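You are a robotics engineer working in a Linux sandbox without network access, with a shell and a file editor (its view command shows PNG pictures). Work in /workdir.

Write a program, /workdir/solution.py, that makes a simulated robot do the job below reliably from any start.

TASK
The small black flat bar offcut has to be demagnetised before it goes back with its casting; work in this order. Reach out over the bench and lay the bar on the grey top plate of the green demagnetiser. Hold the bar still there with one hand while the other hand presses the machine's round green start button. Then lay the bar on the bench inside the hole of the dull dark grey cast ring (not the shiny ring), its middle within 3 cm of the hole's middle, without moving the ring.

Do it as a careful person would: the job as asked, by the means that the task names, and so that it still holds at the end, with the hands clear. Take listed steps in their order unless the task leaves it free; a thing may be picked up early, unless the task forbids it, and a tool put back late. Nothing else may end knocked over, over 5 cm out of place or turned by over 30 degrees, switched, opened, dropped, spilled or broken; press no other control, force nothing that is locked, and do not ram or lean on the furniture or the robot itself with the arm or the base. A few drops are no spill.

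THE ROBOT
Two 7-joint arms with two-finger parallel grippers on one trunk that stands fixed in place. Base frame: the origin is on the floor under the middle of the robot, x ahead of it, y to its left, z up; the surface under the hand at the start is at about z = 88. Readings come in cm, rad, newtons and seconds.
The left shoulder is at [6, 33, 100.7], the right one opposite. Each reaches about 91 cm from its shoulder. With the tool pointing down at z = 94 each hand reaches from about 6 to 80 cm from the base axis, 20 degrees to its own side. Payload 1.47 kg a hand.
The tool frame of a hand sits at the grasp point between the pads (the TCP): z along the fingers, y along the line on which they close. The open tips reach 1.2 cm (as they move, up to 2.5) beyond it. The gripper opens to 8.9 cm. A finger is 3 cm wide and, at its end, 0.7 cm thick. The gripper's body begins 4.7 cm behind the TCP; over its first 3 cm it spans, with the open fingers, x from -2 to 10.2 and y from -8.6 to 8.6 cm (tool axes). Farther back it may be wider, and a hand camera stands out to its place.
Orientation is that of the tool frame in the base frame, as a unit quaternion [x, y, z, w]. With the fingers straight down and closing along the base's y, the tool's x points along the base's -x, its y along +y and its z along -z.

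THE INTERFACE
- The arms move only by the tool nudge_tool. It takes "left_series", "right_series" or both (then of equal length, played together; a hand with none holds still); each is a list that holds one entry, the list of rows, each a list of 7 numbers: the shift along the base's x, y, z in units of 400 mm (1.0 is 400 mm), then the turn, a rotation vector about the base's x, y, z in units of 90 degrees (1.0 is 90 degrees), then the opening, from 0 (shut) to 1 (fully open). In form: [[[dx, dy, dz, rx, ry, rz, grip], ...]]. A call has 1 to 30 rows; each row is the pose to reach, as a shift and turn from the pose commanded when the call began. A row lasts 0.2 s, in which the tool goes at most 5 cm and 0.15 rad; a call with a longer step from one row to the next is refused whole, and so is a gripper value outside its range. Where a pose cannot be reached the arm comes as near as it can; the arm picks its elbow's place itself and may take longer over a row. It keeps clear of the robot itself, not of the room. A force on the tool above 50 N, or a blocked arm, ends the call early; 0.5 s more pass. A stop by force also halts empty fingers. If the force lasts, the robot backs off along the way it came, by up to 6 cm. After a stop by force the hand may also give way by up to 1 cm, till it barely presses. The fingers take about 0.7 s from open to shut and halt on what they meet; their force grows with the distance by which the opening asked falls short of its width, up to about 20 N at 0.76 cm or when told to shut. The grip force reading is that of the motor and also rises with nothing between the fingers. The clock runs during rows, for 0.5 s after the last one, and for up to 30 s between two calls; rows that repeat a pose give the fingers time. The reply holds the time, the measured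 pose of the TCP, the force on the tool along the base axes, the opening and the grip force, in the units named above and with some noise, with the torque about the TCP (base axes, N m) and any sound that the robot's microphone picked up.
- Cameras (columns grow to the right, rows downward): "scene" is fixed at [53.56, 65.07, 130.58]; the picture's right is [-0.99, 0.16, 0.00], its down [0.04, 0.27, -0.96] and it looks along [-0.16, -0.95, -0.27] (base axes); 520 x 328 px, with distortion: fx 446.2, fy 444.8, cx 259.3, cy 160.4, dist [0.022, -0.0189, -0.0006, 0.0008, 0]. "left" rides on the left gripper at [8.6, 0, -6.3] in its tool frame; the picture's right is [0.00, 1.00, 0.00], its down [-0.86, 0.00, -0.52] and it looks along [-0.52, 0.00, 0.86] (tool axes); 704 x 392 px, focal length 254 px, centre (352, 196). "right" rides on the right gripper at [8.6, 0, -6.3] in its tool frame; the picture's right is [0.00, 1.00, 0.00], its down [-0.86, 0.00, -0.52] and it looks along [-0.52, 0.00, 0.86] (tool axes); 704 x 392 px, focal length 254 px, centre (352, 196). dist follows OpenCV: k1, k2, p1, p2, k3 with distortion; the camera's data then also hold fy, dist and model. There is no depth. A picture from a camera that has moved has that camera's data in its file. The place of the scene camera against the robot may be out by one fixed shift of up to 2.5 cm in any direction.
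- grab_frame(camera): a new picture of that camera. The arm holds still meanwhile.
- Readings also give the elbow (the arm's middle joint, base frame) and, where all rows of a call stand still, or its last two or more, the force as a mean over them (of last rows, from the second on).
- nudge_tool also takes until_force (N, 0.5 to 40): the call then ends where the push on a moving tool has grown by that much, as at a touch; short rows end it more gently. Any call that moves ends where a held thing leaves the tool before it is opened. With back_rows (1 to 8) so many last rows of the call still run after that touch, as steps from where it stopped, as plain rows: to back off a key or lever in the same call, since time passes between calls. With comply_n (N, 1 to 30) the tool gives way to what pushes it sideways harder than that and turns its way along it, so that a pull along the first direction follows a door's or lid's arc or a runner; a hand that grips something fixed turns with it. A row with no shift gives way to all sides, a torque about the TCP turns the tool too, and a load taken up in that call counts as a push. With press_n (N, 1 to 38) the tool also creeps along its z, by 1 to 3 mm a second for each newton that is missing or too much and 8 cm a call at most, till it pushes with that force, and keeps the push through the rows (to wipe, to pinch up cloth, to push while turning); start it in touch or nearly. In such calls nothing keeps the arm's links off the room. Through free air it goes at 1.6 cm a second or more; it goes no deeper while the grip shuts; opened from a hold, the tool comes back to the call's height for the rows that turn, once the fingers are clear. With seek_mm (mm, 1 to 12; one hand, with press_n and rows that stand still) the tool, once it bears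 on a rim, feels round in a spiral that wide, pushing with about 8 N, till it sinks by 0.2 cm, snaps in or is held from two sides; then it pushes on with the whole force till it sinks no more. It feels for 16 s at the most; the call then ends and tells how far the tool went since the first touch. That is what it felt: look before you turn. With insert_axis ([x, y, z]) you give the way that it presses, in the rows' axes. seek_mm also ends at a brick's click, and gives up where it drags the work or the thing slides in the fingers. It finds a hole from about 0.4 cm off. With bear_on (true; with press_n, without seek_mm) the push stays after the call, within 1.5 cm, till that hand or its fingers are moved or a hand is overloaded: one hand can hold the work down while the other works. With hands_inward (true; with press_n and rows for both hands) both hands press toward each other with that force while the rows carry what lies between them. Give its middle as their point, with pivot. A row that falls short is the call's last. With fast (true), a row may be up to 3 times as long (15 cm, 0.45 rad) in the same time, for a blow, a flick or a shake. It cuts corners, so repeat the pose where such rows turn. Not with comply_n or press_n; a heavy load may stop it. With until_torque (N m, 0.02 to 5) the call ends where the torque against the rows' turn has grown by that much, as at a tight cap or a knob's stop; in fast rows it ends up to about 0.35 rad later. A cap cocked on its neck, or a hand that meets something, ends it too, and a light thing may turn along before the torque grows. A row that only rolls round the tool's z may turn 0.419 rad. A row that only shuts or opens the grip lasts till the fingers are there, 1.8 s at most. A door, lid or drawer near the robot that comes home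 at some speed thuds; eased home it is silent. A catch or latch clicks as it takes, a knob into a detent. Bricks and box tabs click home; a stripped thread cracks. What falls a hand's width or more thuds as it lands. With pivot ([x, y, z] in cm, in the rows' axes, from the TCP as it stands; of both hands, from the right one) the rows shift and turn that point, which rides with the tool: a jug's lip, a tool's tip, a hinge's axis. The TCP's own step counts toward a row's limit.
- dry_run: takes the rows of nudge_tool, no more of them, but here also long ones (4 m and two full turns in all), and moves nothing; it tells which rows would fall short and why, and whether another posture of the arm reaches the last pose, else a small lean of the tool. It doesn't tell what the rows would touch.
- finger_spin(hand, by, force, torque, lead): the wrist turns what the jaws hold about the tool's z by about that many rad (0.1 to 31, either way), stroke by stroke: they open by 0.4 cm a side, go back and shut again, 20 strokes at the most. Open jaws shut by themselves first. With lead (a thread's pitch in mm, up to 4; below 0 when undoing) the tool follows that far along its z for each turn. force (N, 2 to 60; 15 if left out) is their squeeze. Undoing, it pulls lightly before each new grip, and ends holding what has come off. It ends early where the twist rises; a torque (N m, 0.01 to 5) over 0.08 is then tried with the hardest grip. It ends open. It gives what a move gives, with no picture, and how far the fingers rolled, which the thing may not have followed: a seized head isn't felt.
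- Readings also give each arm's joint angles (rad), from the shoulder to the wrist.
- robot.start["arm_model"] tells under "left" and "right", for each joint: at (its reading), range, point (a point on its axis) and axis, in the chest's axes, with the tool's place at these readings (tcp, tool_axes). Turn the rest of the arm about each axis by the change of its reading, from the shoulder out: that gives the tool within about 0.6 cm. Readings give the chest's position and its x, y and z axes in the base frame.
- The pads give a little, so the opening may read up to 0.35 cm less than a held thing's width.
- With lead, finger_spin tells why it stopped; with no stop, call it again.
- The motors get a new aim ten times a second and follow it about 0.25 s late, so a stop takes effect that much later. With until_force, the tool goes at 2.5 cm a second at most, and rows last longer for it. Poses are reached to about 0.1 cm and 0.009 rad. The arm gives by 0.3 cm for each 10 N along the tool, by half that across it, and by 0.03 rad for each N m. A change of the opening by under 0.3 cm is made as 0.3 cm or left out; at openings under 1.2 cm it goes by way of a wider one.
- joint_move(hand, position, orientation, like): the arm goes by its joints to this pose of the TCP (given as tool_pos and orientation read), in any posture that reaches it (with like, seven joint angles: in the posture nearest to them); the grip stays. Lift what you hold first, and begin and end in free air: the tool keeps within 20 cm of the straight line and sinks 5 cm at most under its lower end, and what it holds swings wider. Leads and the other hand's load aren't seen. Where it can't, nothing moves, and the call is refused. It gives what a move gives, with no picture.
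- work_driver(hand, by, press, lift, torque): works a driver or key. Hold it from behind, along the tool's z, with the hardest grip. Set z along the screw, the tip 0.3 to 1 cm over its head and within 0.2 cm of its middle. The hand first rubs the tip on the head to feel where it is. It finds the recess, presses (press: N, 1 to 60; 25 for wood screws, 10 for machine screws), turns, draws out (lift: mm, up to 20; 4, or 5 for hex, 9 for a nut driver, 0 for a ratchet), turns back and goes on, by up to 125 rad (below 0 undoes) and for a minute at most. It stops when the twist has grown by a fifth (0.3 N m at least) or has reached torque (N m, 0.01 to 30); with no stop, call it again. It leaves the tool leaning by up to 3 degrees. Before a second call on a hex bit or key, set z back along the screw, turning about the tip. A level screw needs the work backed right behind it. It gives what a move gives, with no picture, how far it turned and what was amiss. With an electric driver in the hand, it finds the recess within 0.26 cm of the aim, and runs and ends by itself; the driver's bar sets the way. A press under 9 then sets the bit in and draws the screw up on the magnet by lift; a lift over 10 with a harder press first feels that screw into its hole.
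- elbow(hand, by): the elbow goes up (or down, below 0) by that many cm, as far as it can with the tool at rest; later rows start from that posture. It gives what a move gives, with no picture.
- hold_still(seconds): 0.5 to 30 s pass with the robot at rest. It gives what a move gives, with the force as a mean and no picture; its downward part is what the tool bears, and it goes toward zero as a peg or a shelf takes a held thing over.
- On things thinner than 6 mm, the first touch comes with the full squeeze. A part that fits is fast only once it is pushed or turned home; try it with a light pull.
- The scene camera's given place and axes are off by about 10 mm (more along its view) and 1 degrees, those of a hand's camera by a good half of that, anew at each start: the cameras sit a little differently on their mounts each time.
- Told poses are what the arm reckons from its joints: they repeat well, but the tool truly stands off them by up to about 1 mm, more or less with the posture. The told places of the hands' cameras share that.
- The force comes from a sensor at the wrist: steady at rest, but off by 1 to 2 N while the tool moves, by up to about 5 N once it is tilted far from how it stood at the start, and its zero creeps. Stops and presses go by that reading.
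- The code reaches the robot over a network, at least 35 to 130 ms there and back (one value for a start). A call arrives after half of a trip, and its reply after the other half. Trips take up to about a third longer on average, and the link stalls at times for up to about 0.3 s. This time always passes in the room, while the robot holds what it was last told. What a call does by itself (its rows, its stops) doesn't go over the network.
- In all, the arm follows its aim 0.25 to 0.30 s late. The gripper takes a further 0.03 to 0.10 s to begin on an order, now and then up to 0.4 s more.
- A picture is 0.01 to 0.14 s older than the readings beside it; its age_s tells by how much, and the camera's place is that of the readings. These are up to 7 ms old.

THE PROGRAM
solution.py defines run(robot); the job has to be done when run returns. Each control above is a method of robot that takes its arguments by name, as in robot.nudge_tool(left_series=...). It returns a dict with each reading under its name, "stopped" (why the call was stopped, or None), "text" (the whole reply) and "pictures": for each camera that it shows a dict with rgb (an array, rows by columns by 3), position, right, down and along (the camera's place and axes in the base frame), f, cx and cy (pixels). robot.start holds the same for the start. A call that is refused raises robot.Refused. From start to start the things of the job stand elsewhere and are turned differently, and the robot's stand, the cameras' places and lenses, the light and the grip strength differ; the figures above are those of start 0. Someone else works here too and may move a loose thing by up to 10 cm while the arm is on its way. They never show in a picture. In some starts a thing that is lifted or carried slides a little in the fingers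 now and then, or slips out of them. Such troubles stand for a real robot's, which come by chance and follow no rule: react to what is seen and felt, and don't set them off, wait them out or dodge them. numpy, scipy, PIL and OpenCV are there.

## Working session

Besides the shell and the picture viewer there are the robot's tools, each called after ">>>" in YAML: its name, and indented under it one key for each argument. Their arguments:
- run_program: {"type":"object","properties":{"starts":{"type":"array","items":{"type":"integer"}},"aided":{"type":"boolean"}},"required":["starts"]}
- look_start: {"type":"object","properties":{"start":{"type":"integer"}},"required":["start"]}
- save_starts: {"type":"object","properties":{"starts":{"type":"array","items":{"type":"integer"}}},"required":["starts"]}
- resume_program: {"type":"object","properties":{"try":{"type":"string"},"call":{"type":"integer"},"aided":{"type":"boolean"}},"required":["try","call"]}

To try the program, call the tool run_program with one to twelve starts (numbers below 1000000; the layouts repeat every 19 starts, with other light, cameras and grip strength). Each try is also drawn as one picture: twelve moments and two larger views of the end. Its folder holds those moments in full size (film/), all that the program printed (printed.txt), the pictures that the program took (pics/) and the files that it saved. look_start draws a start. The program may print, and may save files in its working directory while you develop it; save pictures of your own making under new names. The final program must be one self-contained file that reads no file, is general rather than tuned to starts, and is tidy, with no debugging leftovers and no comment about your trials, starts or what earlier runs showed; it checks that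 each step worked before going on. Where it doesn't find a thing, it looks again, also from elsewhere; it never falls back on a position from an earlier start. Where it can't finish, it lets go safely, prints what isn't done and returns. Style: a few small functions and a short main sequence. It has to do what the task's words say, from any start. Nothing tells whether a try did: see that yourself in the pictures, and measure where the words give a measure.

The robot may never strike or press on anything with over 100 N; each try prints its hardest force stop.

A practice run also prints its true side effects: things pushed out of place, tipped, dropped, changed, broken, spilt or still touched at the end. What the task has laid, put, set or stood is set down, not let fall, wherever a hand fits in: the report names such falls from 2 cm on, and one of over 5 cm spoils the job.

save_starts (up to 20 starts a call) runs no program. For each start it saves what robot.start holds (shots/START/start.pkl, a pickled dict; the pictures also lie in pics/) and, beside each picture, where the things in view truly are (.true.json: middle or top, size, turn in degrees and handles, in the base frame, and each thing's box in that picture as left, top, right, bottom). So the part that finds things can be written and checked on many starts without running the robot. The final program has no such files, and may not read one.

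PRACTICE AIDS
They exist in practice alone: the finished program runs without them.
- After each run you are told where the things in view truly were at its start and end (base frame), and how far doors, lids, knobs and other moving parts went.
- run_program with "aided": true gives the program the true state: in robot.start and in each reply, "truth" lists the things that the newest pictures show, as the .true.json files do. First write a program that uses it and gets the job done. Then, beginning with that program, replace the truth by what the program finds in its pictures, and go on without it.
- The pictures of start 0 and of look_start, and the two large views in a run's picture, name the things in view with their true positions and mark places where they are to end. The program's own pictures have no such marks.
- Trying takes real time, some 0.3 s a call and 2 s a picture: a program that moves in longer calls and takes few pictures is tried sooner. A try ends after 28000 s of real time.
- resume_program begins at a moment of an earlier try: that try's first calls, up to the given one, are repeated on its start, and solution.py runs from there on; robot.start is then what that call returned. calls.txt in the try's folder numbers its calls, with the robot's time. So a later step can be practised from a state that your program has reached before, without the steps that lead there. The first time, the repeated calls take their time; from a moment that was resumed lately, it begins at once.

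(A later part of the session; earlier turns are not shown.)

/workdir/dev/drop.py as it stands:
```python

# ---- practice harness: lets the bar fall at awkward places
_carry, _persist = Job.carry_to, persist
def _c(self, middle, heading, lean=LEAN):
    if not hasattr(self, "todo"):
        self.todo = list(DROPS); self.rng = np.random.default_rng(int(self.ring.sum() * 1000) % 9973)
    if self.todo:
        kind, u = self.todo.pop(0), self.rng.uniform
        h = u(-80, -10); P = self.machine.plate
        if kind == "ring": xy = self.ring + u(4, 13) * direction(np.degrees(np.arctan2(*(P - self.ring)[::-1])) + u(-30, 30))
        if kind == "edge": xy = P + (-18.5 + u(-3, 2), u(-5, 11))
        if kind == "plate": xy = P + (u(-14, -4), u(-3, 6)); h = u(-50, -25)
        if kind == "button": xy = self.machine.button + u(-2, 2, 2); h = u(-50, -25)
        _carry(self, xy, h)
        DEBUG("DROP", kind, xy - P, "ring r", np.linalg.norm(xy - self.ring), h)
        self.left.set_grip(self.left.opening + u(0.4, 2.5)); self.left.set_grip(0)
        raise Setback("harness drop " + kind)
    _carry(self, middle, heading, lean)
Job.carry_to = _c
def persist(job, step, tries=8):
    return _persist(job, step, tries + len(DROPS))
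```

```bash
cd /workdir; cat dev/build.sh; cat dev/p1_see.py
```

```text
cd /workdir
if [ "$1" = clean ]; then cat dev/p1_see.py dev/p2_act.py | grep -v '^ *DEBUG(' > solution.py
elif [ "$1" = drop ]; then (cat dev/p1_see.py dev/p2_act.py dev/dbg.py dev/drop.py; echo "DROPS = '$2'.split()") > solution.py
else cat dev/p1_see.py dev/p2_act.py dev/dbg.py > solution.py; fi
python3 -m py_compile solution.py && wc -l solution.py
"""Demagnetise the flat bar offcut, then lay it inside the cast ring.

The left hand looks, carries and holds the bar; the right hand presses the start button.
Lengths are in cm, angles in degrees, places in the base frame.
"""
import itertools
from collections import namedtuple

import cv2
import numpy as np
from scipy.optimize import least_squares, minimize
from scipy.spatial import cKDTree
from scipy.spatial.transform import Rotation

BENCH = 88.0
BAR_LENGTH, BAR_SIDES = 8.0, (3.5, 2.5)
RING_RADII, RING_TOP = (6.9, 11.0), BENCH + 1.6
MACHINE_SIZE, PLATE_SIDE, PANEL_DEPTH = (31.0, 26.0), 23.6, 6.0
PLATE_TOP, BUTTON_TOP = BENCH + 7.4, BENCH + 8.4
CARRY_BASE, HOVER = BUTTON_TOP + 2.0, BUTTON_TOP + 5.0    # the carried bar's underside; the empty hand
WORK_AREA = (12.0, 90.0), (-48.0, 48.0)
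FULL_OPENING = 8.9
LEAN = 20.0                  # tipped forward by this much, the left hand reaches the plate's middle
OUTWARD = -35.0              # heading of the left hand along its arm
TONE_STEP = np.array([0.8, 0.35, 0.3])
BAR_TONE, BAR_TONE_RANGE = np.array([-0.45, 0.45, -0.04]), np.array([0.5, 0.1, 0.05])
UP = np.array([0.0, 0.0, 1.0])
CORNERS = np.array([(-1, -1), (1, -1), (1, 1), (-1, 1)]) / 2

Bar = namedtuple("Bar", "middle yaw width base top")
Machine = namedtuple("Machine", "plate yaw button")
Grasp = namedtuple("Grasp", "heading span opening shift rise")


class Setback(Exception):
    """A step did not work out."""


# ---------------------------------------------------------------- geometry

def direction(angle):
    return np.stack([np.cos(np.radians(angle)), np.sin(np.radians(angle))], -1)


def turned(xy, angle):
    c, s = np.cos(np.radians(angle)), np.sin(np.radians(angle))
    return np.stack([c * xy[..., 0] - s * xy[..., 1], s * xy[..., 0] + c * xy[..., 1]], -1)


def at_height(xy, z):
    return np.concatenate([xy, np.broadcast_to(z, xy.shape[:-1])[..., None]], -1)


def grid(xs, ys, step):
    return np.stack(np.meshgrid(np.arange(*xs, step), np.arange(*ys, step)), -1)


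def around(xy, reach):
    return (xy[0] - reach, xy[0] + reach), (xy[1] - reach, xy[1] + reach)


def box(middle, size, yaw, levels):
    return np.array([at_height(middle + turned(CORNERS * size, yaw), z) for z in levels])


def ground_height(xy, machine, ring):
    """Height of the bench, the ring or the machine at these places."""
    housing = np.abs(turned(xy - machine.plate, -machine.yaw) + (PANEL_DEPTH / 2, 0)) < np.array(MACHINE_SIZE) / 2
    band = np.abs(np.linalg.norm(xy - ring, axis=-1) - np.mean(RING_RADII)) < np.ptp(RING_RADII) / 2
    button = np.linalg.norm(xy - machine.button, axis=-1) < 1.6
    return np.select([button, housing.all(-1), band], [BUTTON_TOP, PLATE_TOP, RING_TOP], BENCH)


def tool_axes(heading, lean):
    """Tool frame with the camera toward `heading` and the fingers tipped that way by `lean`."""
    ahead, (c, s) = np.append(direction(heading), 0), direction(lean)
    x, z = c * ahead + s * UP, s * ahead - c * UP
    return np.column_stack([x, np.cross(z, x), z])


def tip_length(opening):
    """How far the fingertips reach beyond the TCP; they swing on 5.5 cm links."""
    return np.sqrt(5.5 ** 2 - (opening / 2 - 0.9) ** 2) - 3.0


def finger_points(opening, side):
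    return np.array([(x, side * (opening / 2 + out * min(0.7 + 0.55 * back, 4.2)), tip_length(opening) - back)
                     for x in (-1.5, 0, 1.5) for back in np.arange(0, 7.1, 0.5) for out in (0, 0.33, 0.67, 1)])


# ---------------------------------------------------------------- seeing

class View:
    """A hand-camera picture whose pixels hold (lightness, coolness, greenness) against bare wood."""

    def __init__(self, picture, hand):
        self.rgb, self.f = picture["rgb"], picture["f"]
        self.centre = np.array([picture["cx"], picture["cy"]]) - 0.5
        self.told_axes = np.column_stack([picture[k] for k in ("right", "down", "along")])
        self.told_place = np.array(picture["position"])
        self.fingers = [hand.pos + finger_points(hand.opening, side) @ hand.axes.T for side in (-1, 1)]
        self.mount(np.zeros(6))

    def mount(self, error):
        self.place = self.told_place + self.told_axes @ error[:3]
        self.axes = self.told_axes @ Rotation.from_rotvec(error[3:]).as_matrix()

    def develop(self, wood):
        r, g, b = cv2.split(np.log((cv2.GaussianBlur(np.float32(self.rgb), (0, 0), 0.7) + 4) / np.float32(wood + 4)))
        self.tone = cv2.merge([(r + g + b) / 3, b - r, g - (r + b) / 2])
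        self.tone[self.cover(self.fingers, 7)] = np.nan
        return self

    def pixels(self, points):
        p = (points - self.place) @ self.axes
        return self.centre + self.f * p[..., :2] / np.maximum(p[..., 2:], 0.5)

    def on_level(self, pixels, z):
        rays = at_height((pixels - self.centre) / self.f, 1.0) @ self.axes.T
        return (self.place + rays * (z - self.place[2]) / rays[..., 2:])[..., :2]

    def cover(self, bodies, margin):
        """Mask of the pixels that these convex bodies hide."""
        mask = np.zeros(self.rgb.shape[:2], np.uint8)
        for body in bodies:
            cv2.fillConvexPoly(mask, cv2.convexHull(np.int32(self.pixels(body.reshape(-1, 3)))), 1)
        return cv2.dilate(mask, np.ones((2 * margin + 1,) * 2, np.uint8)) > 0

    def sample(self, points, image=None):
        """The image (by default the tones) at these points in space; NaN where they are not seen."""
        image = self.tone if image is None else np.float32(image)
        uv = np.float32(self.pixels(points)).reshape(-1, 2)
        rows = np.resize(uv, (len(uv) // 1000 + 1, 1000, 2))
        values = cv2.remap(image, rows, None, cv2.INTER_LINEAR, borderValue=(np.nan,) * 4)
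        return values.reshape(-1, *image.shape[2:])[:len(uv)].reshape(points.shape[:-1] + image.shape[2:])


def seen_mean(values, axis, least=0.0):
    """Mean of the values that are seen; NaN unless their share is over `least`."""
    seen = np.isfinite(values)
    mean = np.where(seen, values, 0).sum(axis) / np.maximum(seen.sum(axis), 1)
    return np.where(seen.mean(axis) > least, mean, np.nan)


def is_wood(tone):
    return (np.abs(tone[..., 1]) < 0.2) & (np.abs(tone[..., 2]) < 0.12) & (tone[..., 0] > -1.2)


def wood_colour(views):
    points = at_height(grid((25, 50), (-25, 25), 0.5), BENCH)
    colours = np.concatenate([view.sample(points, view.rgb).reshape(-1, 3) for view in views])
    colours = colours[colours.sum(1) > 90]
    warmth = colours[:, 0] / (colours[:, 2] + 1)
    return np.median(colours[warmth > np.percentile(warmth, 30)], axis=0)


def grain_matches(first, second):
    """Pixel pairs at which two views show the same mark on the bench."""
    step, half, reach = 0.15, 14, 20
    floor = grid(*WORK_AREA, step)
    maps, bare = [], []
    for view in (first, second):
        tone = view.sample(at_height(floor, BENCH))
        light = np.nan_to_num(tone[..., 0])
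        maps.append(np.pad(cv2.GaussianBlur(light, (0, 0), 1) - cv2.GaussianBlur(light, (0, 0), 6), half + reach))
        bare.append(cv2.erode(np.uint8(is_wood(tone)), np.ones((2 * half + 9,) * 2, np.uint8), borderValue=0))
    marks = cv2.goodFeaturesToTrack(maps[0], 120, 0.01, half, mask=np.pad(bare[0] & bare[1], half + reach), blockSize=9)
    pairs = []
    for u, v in np.int32([] if marks is None else marks[:, 0]):
        patch, around = (m[v - r:v + r + 1, u - r:u + r + 1] for m, r in zip(maps, (half, half + reach)))
        fit = cv2.resize(cv2.matchTemplate(around, patch, cv2.TM_CCOEFF_NORMED), None, fx=5, fy=5, interpolation=cv2.INTER_CUBIC)
        _, best, _, where = cv2.minMaxLoc(fit)
        if best > 0.65:
            xy = floor[v - half - reach, u - half - reach]
            shift = step * ((np.array(where) - 2) / 5 - reach)
            pairs.append([first.pixels(at_height(xy, BENCH)), second.pixels(at_height(xy + shift, BENCH))])
    return np.reshape(pairs, (-1, 2, 2))


def camera_error(views):
    """How the camera is shifted and turned on its mount: the bench must look alike from all views."""
    pairs = [(a, b, grain_matches(a, b)) for a, b in itertools.combinations(views, 2)]

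    def misfit(error):
        for view in views:
            view.mount(error)
        gaps = [(a.on_level(m[:, 0], BENCH) - b.on_level(m[:, 1], BENCH)).ravel() for a, b, m in pairs]
        return np.concatenate(gaps + [0.03 * error[:3], 2 * error[3:]])

    fit = least_squares(misfit, np.zeros(6), loss="soft_l1", f_scale=0.05, x_scale=[1, 1, 1, 0.02, 0.02, 0.02])
    DEBUG("calibration", np.sum(np.abs(misfit(fit.x)) < 0.15), len(misfit(fit.x)), fit.x[:3], np.degrees(fit.x[3:]))
    return fit.x * (np.sum(np.abs(misfit(fit.x)) < 0.15) > 40)      # too few marks tell nothing


def biggest_patch(mask):
    count, labels, stats, _ = cv2.connectedComponentsWithStats(np.uint8(mask))
    return labels == (1 + np.argmax(stats[1:, cv2.CC_STAT_AREA]) if count > 1 else -1)


def find_machine(views):
    """The green front panel gives the machine's place; the button is the panel's greenest spot."""
    step = 0.2
    floor = grid(*WORK_AREA, step)

    def tones(xy, z):
        return np.ma.masked_invalid([view.sample(at_height(xy, z)) for view in views])

    green = np.uint8(tones(floor, PLATE_TOP)[..., 2].min(0).filled(0) > 0.14)
    green = cv2.morphologyEx(green, cv2.MORPH_CLOSE, np.ones((21, 21), np.uint8))
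    panel = biggest_patch(cv2.morphologyEx(green, cv2.MORPH_OPEN, np.ones((15, 15), np.uint8)))
    vivid = np.ma.median(tones(floor, BUTTON_TOP)[..., 2], 0).filled(0) * panel
    cap = floor[biggest_patch(vivid > max(0.42, 0.7 * cv2.blur(vivid, (5, 5)).max()))]
    if not 1.5 < len(cap) * step ** 2 < 7:
        raise Setback("the demagnetiser's button is not in sight")
    middle, sides, yaw = cv2.minAreaRect(np.float32(floor[panel]))
    DEBUG(sides, len(cap) * step ** 2)
    if abs(max(sides) - MACHINE_SIZE[1]) > 2.5:
        raise Setback("the demagnetiser's panel is not clear to see")
    yaw += 90 * (sides[0] > sides[1])
    beside = grid((8, 24), (-9, 9), 1)
    yaw = max(yaw, yaw - 180, key=lambda a: tones(middle + turned(beside, a), PLATE_TOP)[..., 1].clip(0, 0.4).mean())
    return Machine(middle + direction(yaw) * (min(sides) + PLATE_SIDE) / 2, yaw, cap.mean(0))


def refine(score, start, steps):
    simplex = np.vstack([start, start + np.diag(steps)])
    fit = minimize(lambda p: -score(p[None])[0], start, method="Nelder-Mead",
                   options={"initial_simplex": simplex, "xatol": 0.01, "fatol": 1e-3})
    return fit.x, -fit.fun


def ring_scores(views, middles, gap):
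    """How well a grey band of the ring's size stands out from the wood around each middle."""
    inner, outer = RING_RADII
    radii = np.array([inner + gap, outer - gap, inner - gap, outer + gap])
    points = at_height(middles[:, None, None] + radii[:, None, None] * direction(np.arange(0, 360, 7.5)), RING_TOP)
    grey = np.array([np.clip(view.sample(points)[..., 1] / 0.35, 0, 1) for view in views])
    steps = seen_mean(seen_mean(grey[:, :, :2] - grey[:, :, 2:], 0), -1, least=0.25)
    return np.nan_to_num(steps).min(-1)


def find_ring(views, area=WORK_AREA):
    """Middle of the cast ring: of the rings in sight, the one whose grey is brownish, not steel blue."""
    middles = grid(*area, 0.8).reshape(-1, 2)
    scores = ring_scores(views, middles, 0.9)
    rings = []
    while scores.max() > 0.45:
        rough = middles[scores.argmax()]
        scores[np.linalg.norm(middles - rough, axis=1) < 15] = 0
        middle, _ = refine(lambda m: ring_scores(views, m, 0.25), rough, [0.4, 0.4])
        band = at_height(middle + np.mean(RING_RADII) * direction(np.arange(0, 360, 5)), RING_TOP)
        rings.append((np.nanmedian([view.sample(band) @ (0, 1, 1) for view in views]), middle))
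    DEBUG("rings", rings)
    blueness, middle = min(rings, key=lambda ring: ring[0], default=(1, None))
    if blueness > 0.44:
        raise Setback("the cast ring is not in sight")
    return middle


def bar_scores(views, poses, width, gaps):
    """How well an even grey face of the bar's size, edged all round, shows at each (x, y, z, yaw)."""
    half, run = np.array([BAR_LENGTH, width]) / 2 - 0.1, np.linspace(-0.75, 0.75, 6)
    normals = direction(np.arange(0, 360, 90))[:, None]
    rim = half * (normals + run[:, None] * turned(normals, 90))
    face = half * np.stack(np.meshgrid(run, np.linspace(-0.5, 0.5, 4)), -1)
    local = np.stack([face] + [rim + sign * gap * normals for gap in gaps for sign in (-1, 1)])
    pose = poses[:, None, None, None]
    points = at_height(pose[..., :2] + turned(local, pose[..., 3]), pose[..., 2])
    scores = []
    for view in views:
        tones = view.sample(points) / TONE_STEP
        edges = np.tanh(np.linalg.norm(seen_mean(tones[:, 1::2] - tones[:, 2::2], 3), axis=-1))
        edges = np.nan_to_num(edges, nan=0.3).mean(1)
        inside = tones[:, 0].reshape(len(poses), -1, 3)
        mean = seen_mean(inside, 1, least=0.5)
        uneven = seen_mean(np.linalg.norm((inside - mean[:, None]) * (0.6, 1, 1), axis=-1), 1)
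        off_colour = np.maximum(np.abs(mean * TONE_STEP - BAR_TONE) - BAR_TONE_RANGE, 0) @ (1, 4, 4)
        scores.append((edges.mean(1) + edges.min(1)) / 2 - 2 * np.maximum(uneven - 0.12, 0) - off_colour)
    return np.nan_to_num(seen_mean(np.maximum(scores, 0), 0), nan=0)


def fit_bar(views, bar):
    """The bar's place made exact, and how well the pictures bear it out."""
    def score(poses):
        return bar_scores(views, np.insert(poses, 2, bar.top, axis=1), bar.width, (0.12, 0.25, 0.45))

    pose, best = refine(score, np.append(bar.middle, bar.yaw), [0.3, 0.3, 4])
    return bar._replace(middle=pose[:2], yaw=pose[2]), best


def find_bar(views, machine, ring, area=WORK_AREA):
    """The bar, lying on a wide or a narrow face, on the bench, the ring or the machine."""
    spots = grid(*area, 0.6).reshape(-1, 2)
    found = []
    for width, height in (BAR_SIDES, BAR_SIDES[::-1]):
        tops = at_height(spots, ground_height(spots, machine, ring) + height)
        tones = np.array([view.sample(tops) for view in views])
        grey = (np.abs(tones - BAR_TONE) < 1.4 * BAR_TONE_RANGE).all(-1)
        tops = tops[grey.sum(0) > 0.6 * np.isfinite(tones[..., 0]).sum(0)]
        poses = np.array([(*top, yaw) for top in tops for yaw in range(0, 180, 12)]).reshape(-1, 4)
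        if len(poses):
            batches = np.array_split(poses, len(poses) // 3000 + 1)
            scores = np.concatenate([bar_scores(views, batch, width, [0.6]) for batch in batches])
            for *middle, top, yaw in poses[np.argsort(-scores)[:4]]:
                found.append(fit_bar(views, Bar(middle, yaw, width, top - height, top)))
    DEBUG("bars", [(np.round([*b.middle, b.base, b.yaw], 1), b.width, round(s, 2)) for b, s in sorted(found, key=lambda i: -i[1])[::2]])
    bar, score = max(found, key=lambda item: item[1], default=(None, 0))
    if score < 0.35:
        raise Setback("the bar is not in sight")
    return bar


def read_display(view, machine):
    """'running' for RUN and a field, 'zero' for 0 G, 'field' for any other value, None if not legible."""
    step = 0.08
    local = grid((-13.0, 13.0), (-3.5, 3.5), step)[..., ::-1] * -1 - ((PLATE_SIDE + PANEL_DEPTH) / 2 + 0.5, 0)
    red = np.nan_to_num(view.sample(at_height(machine.plate + turned(local, machine.yaw), PLATE_TOP), view.rgb)[..., 0], nan=128)
    dark = cv2.morphologyEx(np.uint8(red < 0.55 * np.median(red)), cv2.MORPH_CLOSE, np.ones((13, 13), np.uint8))
    for outline in cv2.findContours(dark, cv2.RETR_EXTERNAL, cv2.CHAIN_APPROX_SIMPLE)[0]:
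        x, y, w, h = cv2.boundingRect(outline)
        if 8 < w * step < 12 and 2.2 < h * step < 4.2:
            window = red[y + 2:y + h - 2, x + 3:x + w - 3]
            count, labels, stats, _ = cv2.connectedComponentsWithStats(np.uint8(window > 0.7 * window.max()))
            glyphs = sorted((*stats[i, :4], i) for i in range(1, count) if stats[i, 3] > 0.25 * h)
            if len(glyphs) < 2:
                return None
            if glyphs[-1][0] + glyphs[-1][2] - glyphs[0][0] > 0.75 * w:
                return "running"
            x, y, w, h, label = glyphs[0]
            ink = labels[y:y + h, x:x + w] == label
            hollow = not ink[int(0.3 * h):int(0.7 * h), w // 2].any()
            DEBUG("display", hollow, np.mean(ink == ink[::-1, ::-1]))
            return "zero" if hollow and np.mean(ink == ink[::-1, ::-1]) > 0.75 else "field"
    return None
```

```bash
cd /workdir; cat dev/p2_act.py; cat dev/dbg.py; ls runs | tail -20
```

```text
# ---------------------------------------------------------------- moving

class Hand:
    """One arm, steered by the TCP's place and by the heading and lean of tool_axes."""

    def __init__(self, robot, side):
        self.robot, self.side, self.grip = robot, side, FULL_OPENING
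        self.read(robot.start)

    def read(self, reply):
        self.pos = np.array(reply[f"{self.side}_tool_pos"])
        self.axes = Rotation.from_quat(reply[f"{self.side}_orientation"]).as_matrix()
        self.opening = reply[f"{self.side}_grip_width"]
        self.push = reply[f"{self.side}_ft_force"][2]
        self.joints = np.array(reply[f"{self.side}_joint angles"])
        lowest = -215 if self.side == "left" else -145      # the wrist cannot turn past this heading
        heading = np.degrees(np.arctan2(self.axes[0, 1], -self.axes[1, 1]))
        self.pose = np.array([*self.pos, (heading - lowest) % 360 + lowest, np.degrees(np.arcsin(self.axes[2, 0]))])
        return reply

    def row(self, pose):
        turn = Rotation.from_matrix(tool_axes(*pose[3:]) @ self.axes.T).as_rotvec()
        return np.r_[(pose[:3] - self.pos) / 40, turn / (np.pi / 2), self.grip / FULL_OPENING].tolist()

    def nudge(self, rows, **options):
        return self.read(self.robot.nudge_tool(**{f"{self.side}_series": [rows]}, **options))

    def move(self, pos, heading=None, lean=None, step=4.0, until_force=None):
        """Go straight to a pose. With until_force a touch may end the move; the reply tells so."""
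        goal = np.r_[pos, self.pose[3] if heading is None else heading, self.pose[4] if lean is None else lean]
        way = goal - self.pose
        count = int(max(np.linalg.norm(way[:3]) / step, np.linalg.norm(way[3:]) / 7.5)) + 1
        poses = np.linspace(self.pose, goal, count + 1)[1:]
        options = {"until_force": until_force} if until_force else {}
        for part in np.array_split(poses, (count + 21) // 22):
            reply = self.nudge([self.row(pose) for pose in part], **options)
            if reply["stopped"] and until_force:
                return reply
            if reply["stopped"] or np.linalg.norm(part[-1, :3] - self.pos) > 1.0:
                raise Setback(f"the {self.side} hand did not get there ({reply['stopped'] or 'out of reach'})")
        return reply

    def rise_to(self, z, step=3.0):
        if z > self.pos[2] + 0.3:
            self.move(at_height(self.pos[:2], z), step=step)

        self.grip = min(opening, FULL_OPENING)
        self.nudge([[0, 0, 0, 0, 0, 0, self.grip / FULL_OPENING]] * 3)

    def press_down(self, force):
        """Bear straight down, and keep doing so until this hand is moved again."""
        self.nudge([[0, 0, 0, 0, 0, 0, self.grip / FULL_OPENING]] * 8, press_n=force, insert_axis=[0, 0, -1], bear_on=True)

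    def take_posture(self, joints):
        """Bring the joints near to these angles, the tool ending where it is."""
        turn = Rotation.from_matrix(self.axes).as_quat().tolist()
        self.read(self.robot.joint_move(hand=self.side, position=self.pos.tolist(), orientation=turn, like=joints))

    def reaches(self, places, heading):
        goals = [np.r_[place, heading, LEAN] for place in places]
        poses = [*np.linspace(self.pose, goals[0], 4)[1:], *goals[1:]]
        reply = self.robot.dry_run(**{f"{self.side}_series": [[self.row(pose) for pose in poses]]})
        return "fall short" not in reply["text"]

    def picture(self):
        return View(self.robot.grab_frame(camera=self.side)["pictures"][self.side], self)


# ---------------------------------------------------------------- choosing a grasp

def hand_points(opening):
    """The fingers and the underside of the gripper with its camera, in tool axes."""
    body = [(x, y, z) for x, z in ((-2, -4.7), (0, -4.7), (2, -4.7), (-2.5, -6.2), (-3, -7.7), (3, -7.7), (4, -11))
            for y in range(-5, 6)]
    fittings = [(x, y, z) for x, z in ((-6, -7.7), (-4.5, -7.7), (7.5, -6), (9, -5), (10.2, -5.5)) for y in (-2, 0, 2)]
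    return np.vstack([finger_points(opening, -1), finger_points(opening, 1), body, fittings])


def grasp_point(grasp, middle, base):
    """Where the TCP is when the bar rests with its middle there, the fingertips just over its base."""
    (c, s), tip = direction(LEAN), tip_length(grasp.span)
    ahead, height = grasp.shift - s * (tip - 1.0), 0.35 + grasp.rise + c * tip + s * 1.5
    return at_height(middle + ahead * direction(grasp.heading), base + height)


def clutter_heights(view, bar, machine, ring):
    """Picture of how high the other things may stand: 0 on bare wood, NaN where it cannot be told."""
    wood, (light, _, green) = is_wood(view.tone), cv2.split(view.tone)
    vice, tin = green < -0.3, (green > 0.03) & (light < -0.4)
    outline = cv2.convexHull(cv2.findNonZero(np.uint8(biggest_patch(wood))))
    unknown = np.isnan(light) | (cv2.fillConvexPoly(np.zeros(wood.shape, np.uint8), outline, 1) == 0) & ~vice
    housing = box(machine.plate - direction(machine.yaw) * PANEL_DEPTH / 2, MACHINE_SIZE, machine.yaw, (BENCH, PLATE_TOP))
    unknown |= view.cover([housing, box(bar.middle, (BAR_LENGTH, bar.width), bar.yaw, (bar.base, bar.top))], 4)
    pixels = np.stack(np.meshgrid(*map(np.arange, wood.shape[::-1])), -1)
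    unknown |= np.abs(np.linalg.norm(view.on_level(pixels, RING_TOP) - ring, axis=-1) - np.mean(RING_RADII)) < 2.8
    heights = np.float32(np.select([wood | unknown, vice, tin], [0, 12.0, 6.5], 4.5))
    return np.where(unknown & ~wood, np.nan, cv2.morphologyEx(heights, cv2.MORPH_OPEN, np.ones((5, 5), np.uint8)))


def obstacles(views, bar, machine, ring):
    """Points that fill whatever stands around the bar."""
    xy, levels = grid(*around(bar.middle, 15), 0.4).reshape(-1, 1, 2), np.arange(0.5, 12.5, 0.5)
    space = at_height(xy.repeat(len(levels), 1), BENCH + levels)
    allowed = np.fmin.reduce([view.sample(space, clutter_heights(view, bar, machine, ring)) for view in views])
    tops = np.maximum(BENCH + (levels * (allowed > levels - 0.1)).max(1), ground_height(xy[:, 0], machine, ring))
    space[..., 2] = tops[:, None] + 0.5 - levels
    return space[space[..., 2] > bar.base + 0.3]


def choose_grasp(hand, bar, solid, failed):
    """The reachable grasp with the most room; deep and across the bar's middle where there is a choice."""
    across = [(bar.width, bar.width + play, shift, 0.2 * abs(shift) + 0.2 * (play < 2))
              for play in (2.6, 1.3) for shift in (0, -1, 1, -1.8, 1.8, -2.6, 2.6)]
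    lengthwise = [(BAR_LENGTH, FULL_OPENING, shift * bar.width, 1.2 * abs(shift) + (0.35 if bar.width == max(BAR_SIDES) else -1.5))
                  for shift in (0, -0.2, 0.2, -0.4, 0.4)]
    tree, options = cKDTree(solid), []
    for quarter, rise in itertools.product(range(-4, 2), (0, 0.7, 1.4)):
        heading = bar.yaw % 180 + 90 * quarter
        awkward = rise + abs(heading - OUTWARD) / 400 + 0.5 * sum(abs(heading - h) < 20 for h in failed)
        for span, opening, shift, cost in (lengthwise if quarter % 2 else across) * int(-200 < heading < 120):
            grasp = Grasp(heading, span, opening, shift, rise)
            room = tree.query(grasp_point(grasp, bar.middle, bar.base) + hand_points(opening) @ tool_axes(heading, LEAN).T)[0].min()
            if room > 0.35:
                options.append((min(room, 1.3) - cost - awkward, grasp, room))
    DEBUG("grasps", [(round(o[0], 2), np.round(o[1], 1), round(o[2], 1)) for o in sorted(options, reverse=True)[:4]])
    for _, grasp, _ in sorted(options, reverse=True):
        tcp = grasp_point(grasp, bar.middle, bar.base)
        if hand.reaches([at_height(tcp[:2], z) for z in (max(tcp[2] + 4, HOVER), tcp[2])], grasp.heading):
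            return grasp
    raise Setback("there is no room to take hold of the bar")


# ---------------------------------------------------------------- the job

class Job:
    SURVEY = [((38, 8, 122), -180, 0), ((42, 26, 124), -90, 20), ((42, -8, 124), -90, 20), ((26, 0, 122), 0, 25)]
    RIGHT_REST = (20, -52, 120)
    EASY_PLACE, EASY_JOINTS = (46, 5, 108), [0.6, 0.0, 0.0, 1.9, 0.0, 1.0, 0.2]

    def __init__(self, robot):
        self.robot, self.left, self.right = robot, Hand(robot, "left"), Hand(robot, "right")
        self.wood = self.camera_error = self.machine = self.ring = self.bar_near = None
        self.bar = self.grasp = None
        self.surveys = self.turnings = self.setbacks_in_hand = 0
        self.failed_headings, self.laid_in_ring = [], False

    def look(self):
        view = self.left.picture()
        view.mount(self.camera_error)
        return view.develop(self.wood)

    def look_down_on(self, xy):
        """Two pictures from over that place, or from as near to it as the arm reaches."""
        self.left.rise_to(HOVER)
        views = []
        for side in (5, -5):
            places = [at_height(xy + turned(np.array([-back, side]), OUTWARD), BENCH + 25) for back in (6, 12, 18, 0, 24)]
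            self.left.move(next((p for p in places if self.left.reaches([p], OUTWARD)), places[0]), OUTWARD, LEAN)
            views.append(self.look())
        return views

    def survey(self):
        """Look over the whole bench, each time from other places, for the machine, the ring and the bar."""
        self.left.rise_to(HOVER)
        aside = 6 * direction(130 * self.surveys) * (self.surveys > 0)
        self.surveys += 1
        views = []
        for place, heading, lean in self.SURVEY:
            self.left.move(place + at_height(aside, 0), heading, lean)
            views.append(self.left.picture())
        self.wood = wood_colour(views)
        self.camera_error = camera_error([view.develop(self.wood) for view in views])
        for view in views:
            view.mount(self.camera_error)
            view.develop(self.wood)
        self.machine, self.ring = find_machine(views), find_ring(views)
        self.bar_near = find_bar(views, self.machine, self.ring).middle

    def locate_bar(self):
        """The bar, and the pictures from above that show it."""
        if self.bar_near is None:
            self.survey()
        for _ in range(3):
            near, self.bar_near = self.bar_near, None
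            views = self.look_down_on(near)
            bar = find_bar(views, self.machine, self.ring, around(near, 16))
            self.bar_near = bar.middle
            if np.linalg.norm(bar.middle - near) < 5:
                break
        return bar, views

    def follow(self, bar):
        """The bar's place as seen from here; a setback if it has gone from where it was."""
        seen, score = fit_bar([self.look()], bar)
        DEBUG("track", seen.middle - bar.middle, round(seen.yaw - bar.yaw, 1), round(score, 2))
        if score < 0.25 or np.linalg.norm(seen.middle - bar.middle) > 0.7 or abs(seen.yaw - bar.yaw) > 6:
            raise Setback("the bar is no longer where it was seen")
        return seen

    def holding(self):
        return self.left.grip == 0 and self.left.opening > 2.0

    def pick_up(self):
        left = self.left
        bar, views = self.locate_bar()
        grasp = choose_grasp(left, bar, obstacles(views, bar, self.machine, self.ring), self.failed_headings)
        left.grip = grasp.opening
        tcp = grasp_point(grasp, bar.middle, bar.base)
        for z in (max(tcp[2] + 4, HOVER), tcp[2] + 3.5):
            left.move(at_height(tcp[:2], z), grasp.heading, step=2.5)
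            seen = self.follow(bar)
            bar, grasp = seen, grasp._replace(heading=grasp.heading + seen.yaw - bar.yaw)
            tcp = grasp_point(grasp, bar.middle, bar.base)
        left.move(tcp + 3.3 * UP, grasp.heading)
        self.failed_headings.append(grasp.heading)
        if left.move(tcp, step=0.6, until_force=5)["stopped"] and left.pos[2] > tcp[2] + 0.5:
            raise Setback("the fingers met something on their way down")
        if is_wood(self.look().sample(box(bar.middle, (0.7 * BAR_LENGTH, 0.3 * bar.width), bar.yaw, [bar.top]))).any():
            raise Setback("the bar is no longer between the fingers")
        self.bar, self.grasp = bar, grasp
        left.set_grip(0)
        if not self.holding() or abs(left.opening - grasp.span) > 1.2:
            left.set_grip(grasp.opening)
            raise Setback("the fingers did not close on the bar")
        self.failed_headings.clear()

    def held_at(self, middle, base, heading):
        return grasp_point(self.grasp._replace(heading=heading), middle, base)

    def carry_to(self, middle, heading, lean=LEAN):
        """Lift the bar clear of everything and bring it over that place."""
        tcp = self.held_at(middle, CARRY_BASE, heading)
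        self.left.rise_to(tcp[2], step=2.0)
        self.left.move(tcp, heading, lean, step=3.0)
        if not self.holding():
            raise Setback("the bar slipped out of the fingers")

    def lower_onto(self, middle, base):
        """Bring the bar down until it bears on that surface; tells how much higher than usual the hand stands."""
        left = self.left
        tcp = self.held_at(middle, base, left.pose[3])
        left.move(tcp + 2.8 * UP, step=2.0)
        touched = left.move(tcp - 2.2 * UP, step=0.4, until_force=7)["stopped"]
        if not self.holding():
            raise Setback("the bar slipped out of the fingers")
        if not touched:
            raise Setback("the bar did not come to bear")
        return left.pos[2] - tcp[2] + self.grasp.rise

    def let_go(self):
        self.left.press_down(2)
        self.left.set_grip(self.left.opening + 1.4)
        self.left.rise_to(self.left.pos[2] + 3, step=1.0)
        self.left.rise_to(HOVER)

    def turn_flat(self):
        """Set a bar that stands on a narrow face down on the plate, tipped so far that it settles on a wide one."""
        self.bar_near = self.machine.plate + turned(np.array([-3.0, 4.0]), self.machine.yaw)
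        self.carry_to(self.bar_near, -180, LEAN - 45)
        self.left.move(self.left.pos - 5 * UP, step=0.4, until_force=7)
        self.let_go()

    def take_bar(self):
        if not self.holding():
            self.pick_up()
            if self.bar.width < max(BAR_SIDES) and self.grasp.span == BAR_LENGTH and self.turnings < 2:
                self.turnings += 1
                self.turn_flat()
                raise Setback("the bar stood on a narrow face and had to be turned over")

    def lay_on_plate(self):
        for short in range(6):
            spot = self.machine.plate - short * direction(OUTWARD)
            if self.left.reaches([self.held_at(spot + direction(OUTWARD), CARRY_BASE, OUTWARD)], OUTWARD):
                break
        self.carry_to(spot, OUTWARD)
        high = self.lower_onto(spot, PLATE_TOP)
        if high > 0.35:             # held shallow or askew: let it settle, and take it deeper
            self.left.set_grip(self.left.opening + 0.9)
            self.left.move(self.left.pos - high * UP, step=0.4, until_force=5)
            self.left.set_grip(0)
            self.grasp = self.grasp._replace(rise=0)
        self.left.press_down(7)
        if not self.holding() or self.left.push < -2:
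            raise Setback("the bar is not held down on the plate")

    def press_start(self):
        """Press the button and watch the display until the cycle has ended at 0 G."""
        right, button = self.right, self.machine.button
        watch = at_height(button + turned(np.array([-4.0, -2.0]), self.machine.yaw), BUTTON_TOP + 10)
        on_button = at_height(button, BUTTON_TOP + tip_length(0))
        right.move(watch, 180, 0)
        right.move(on_button + 1.2 * UP, step=2.5)
        clicked = "click" in right.move(on_button - 1.0 * UP, step=0.3, until_force=8)["text"]
        right.move(on_button + 2 * UP)
        right.move(watch)
        shown = [read_display(right.picture(), self.machine)]
        while len(shown) < 2 or shown[-1] in ("running", None) and len(shown) < 6:
            self.left.read(self.robot.hold_still(seconds=5))
            shown.append(read_display(right.picture(), self.machine))
        DEBUG("press", clicked, shown)
        if not (clicked or "running" in shown) or shown[-1] != "zero" or not self.holding():
            raise Setback(f"the demagnetiser did not run down to 0 G (its display: {shown[-1]})")

    def rest_right_hand(self):
        self.right.grip = 0
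        self.right.rise_to(BUTTON_TOP + 9)
        self.right.move(self.RIGHT_REST, 180, 0)

    def demagnetise(self):
        self.rest_right_hand()
        self.take_bar()
        self.lay_on_plate()
        self.press_start()

    def ring_below(self):
        """The ring's middle, seen past the held bar."""
        view = self.look()
        size = (BAR_LENGTH + 2, 4) if self.grasp.span < BAR_LENGTH else (4.5, BAR_LENGTH)
        middle = self.left.pos[:2] + (0.5 - self.grasp.shift) * direction(self.left.pose[3])
        view.tone[view.cover([box(middle, size, self.left.pose[3], self.left.pos[2] + np.array([-3.5, 0.5]))], 3)] = np.nan
        return find_ring([view], around(self.ring, 12))

    def lay_in_ring(self):
        for _ in range(4):
            heading = next((h for h in OUTWARD + np.array([0, -45, 45, -90, 90]) if self.left.reaches(
                [self.held_at(self.ring, z, h) for z in (CARRY_BASE, BENCH)], h)), OUTWARD)
            self.carry_to(self.ring, heading)
            aimed, self.ring = self.ring, self.ring_below()
            DEBUG("ring", self.ring - aimed)
            if np.linalg.norm(self.ring - aimed) < 1.0:
                break
        self.lower_onto(self.ring, BENCH)
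        self.laid_in_ring, self.bar_near = True, self.ring
        self.let_go()

    def return_to_casting(self):
        self.rest_right_hand()
        if not self.laid_in_ring:
            self.take_bar()
            self.lay_in_ring()
        bar, views = self.locate_bar()
        self.ring = find_ring(views, around(self.ring, 12))
        off = np.linalg.norm(bar.middle - self.ring)
        self.laid_in_ring = off < 2.3 and bar.base < BENCH + 0.5
        if not self.laid_in_ring:
            raise Setback("the bar does not lie on the bench in the middle of the ring")
        print(f"The bar lies {off:.1f} cm from the middle of the ring.")

    def recover(self):
        """After a setback: a hand without the bar opens and draws back, to look for it afresh."""
        reply = self.robot.hold_still(seconds=0.5)
        self.left.read(reply)
        self.right.read(reply)
        self.rest_right_hand()
        if self.left.grip == 0 and not self.holding():
            self.bar_near = self.left.pos[:2]
            self.left.set_grip(FULL_OPENING / 2)
        self.left.rise_to(HOVER)
        if abs(self.left.joints[0] - self.EASY_JOINTS[0]) > 1.3:        # the shoulder is wound towards its stop
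            self.left.move(self.EASY_PLACE, OUTWARD, LEAN, step=3.0)
            self.left.take_posture(self.EASY_JOINTS)
        self.setbacks_in_hand = (self.setbacks_in_hand + 1) * self.holding()
        if self.setbacks_in_hand > 1:
            self.put_back()

    def put_back(self):
        """Lay the bar back where it was taken from and draw both hands away; all is then looked for afresh."""
        self.rest_right_hand()
        if self.holding():
            self.carry_to(self.bar.middle, self.grasp.heading)
            self.lower_onto(self.bar.middle, self.bar.base)
            self.let_go()
        self.bar_near, self.setbacks_in_hand = None, 0


def persist(job, step, tries=12):
    """Try a step until it works out; tells whether it did."""
    for attempt in range(tries):
        try:
            if attempt:
                job.recover()
            step()
            return True
        except (Setback, job.robot.Refused) as why:
            print(f"Setback: {why}.")
    return False


def run(robot):
    job = Job(robot)
    if not persist(job, job.demagnetise):
        print("Not done: the bar is neither demagnetised nor in the ring.")
    elif not persist(job, job.return_to_casting):
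        print("Not done: the bar is demagnetised, but does not lie in the ring.")
    else:
        print("Done.")
        return
    persist(job, job.put_back, tries=3)


# ---- debug wrapper (development only)
import pickle as _pk, builtins as _b
np.set_printoptions(precision=2, suppress=True, linewidth=200)
_LOG = []
def DEBUG(*a):
    _b.print("   D", " ".join(str(x) for x in a).replace("np.float64", "").replace("np.float32", "").replace("array", ""), file=open("out.txt", "a"))
def print(*a):
    _b.print(*a); _b.print("P", *a, file=open("out.txt", "a"))
_nudge, _picture, _run = Hand.nudge, Hand.picture, run
def _n(self, rows, **o):
    r = _nudge(self, rows, **o)
    extra = [l[:120] for l in r["text"].split("\n") if not l.startswith(("left", "right", "chest", "clock", "stopped"))]
    _b.print(r["clock"], self.side[0], len(rows), list(o), self.pose, "w", self.opening, "F", r[self.side + "_ft_force"], "gf", r[self.side + "_grasp_force"], (r["stopped"] or "")[:110], extra or "", "q", np.round(r[self.side + "_joint angles"], 1), file=open("out.txt", "a"))
    return r
def _p(self):
    r = self.robot.grab_frame(camera=self.side); r["tool"] = (self.pos, self.axes, self.opening); _LOG.append(r)
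    t = {t["name"]: t for t in r.get("truth", [])}.get("flat bar offcut")
    DEBUG("pic", len(_LOG) - 1, self.side, t and (t["centre"], t["yaw"], t["tilt"]))
    return View(r["pictures"][self.side], self)
Hand.nudge, Hand.picture = _n, _p
_tp = Hand.take_posture
def _t(self, j):
    q = self.joints; _tp(self, j); DEBUG("posture", q, self.joints, self.pose, self.opening)
Hand.take_posture = _t
_init = Job.__init__
def _i(self, robot):
    _init(self, robot); _JOB.append(self)
Job.__init__, _JOB = _i, []
def run(robot):
    try:
        _run(robot)
    finally:
        _pk.dump(_LOG, open("log.pkl", "wb"))
        j = _JOB[0]; _pk.dump(dict(wood=j.wood, err=j.camera_error, ring=j.ring, machine=j.machine and tuple(j.machine)), open("job.pkl", "wb"))
007_start15
007_start16
007_start18
007_start2
007_start7
007_start9
008_start1
008_start16
008_start3
009_start3
010_start16
011_start3
012_start19
012_start24
012_start26
012_start31
012_start33
013_start24
013_start31
013_start33
```

```bash
cd /workdir; grep -H "D posture" runs/*/out.txt | cut -c1-220; grep -H "^P " runs/013*/out.txt; cat dev/brief.py; ls runs/013_start24 runs/013_start24/film | head -50
```

```text
runs/012_start19/out.txt:   D posture [-1.52  0.4   2.28  2.07 -0.41  1.01  0.3 ] [ 0.6  -0.24  0.02  2.09  0.    0.94  0.  ] [ 45.95   4.92 107.92 -35.08  20.25] 4.48
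runs/012_start24/out.txt:   D posture [-1.19  0.61  2.09  2.04 -0.68  1.15  0.49] [ 0.6  -0.24  0.01  2.08  0.01  0.95 -0.01] [ 45.96   4.94 108.04 -35.19  19.85] 4.48
runs/012_start33/out.txt:   D posture [-1.1   0.69  2.07  2.02 -0.77  1.21  0.56] [ 0.6  -0.23  0.01  2.07 -0.    0.96  0.01] [ 46.08   4.9  108.07 -34.68  19.37] 4.42
runs/013_start24/out.txt:P The bar lies 0.2 cm from the middle of the ring.
runs/013_start24/out.txt:P Done.
runs/013_start31/out.txt:P Setback: the bar is no longer where it was seen.
runs/013_start31/out.txt:P The bar lies 0.1 cm from the middle of the ring.
runs/013_start31/out.txt:P Done.
runs/013_start33/out.txt:P Setback: the bar is no longer where it was seen.
runs/013_start33/out.txt:P The bar lies 0.1 cm from the middle of the ring.
runs/013_start33/out.txt:P Done.
import sys,re
for d in sys.argv[1:]:
    print(d); L=open(d+'/out.txt').read().split('\n'); pic=''
    for l in L:
        l=re.sub(r'\s+',' ',l).replace('[ ','[').replace('. ,',',').replace('. ]',']')
        if 'D pic' in l: pic=l[7:]
        elif 'D bars' in l: print('  ',pic,'->',re.sub(r'[()]','',l[8:]).split('], [')[0][:120].split(', [')[0])
        elif 'D grasps' in l: print('      g',re.sub(r'[()]','',l[10:]).split(', [')[1][:45] if len(l)>14 else None)
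        elif 'DROP' in l or l.startswith('P '): print(l[:90])
runs/013_start24:
calls.txt
film
film.png
job.pkl
log.pkl
out.txt
pics
printed.txt
solution.py

runs/013_start24/film:
00_0s.png
01_8s.png
02_21s.png
03_28s.png
04_34s.png
05_40s.png
06_54s.png
07_59s.png
08_66s.png
09_74s.png
10_87s.png
11_89s.png
```

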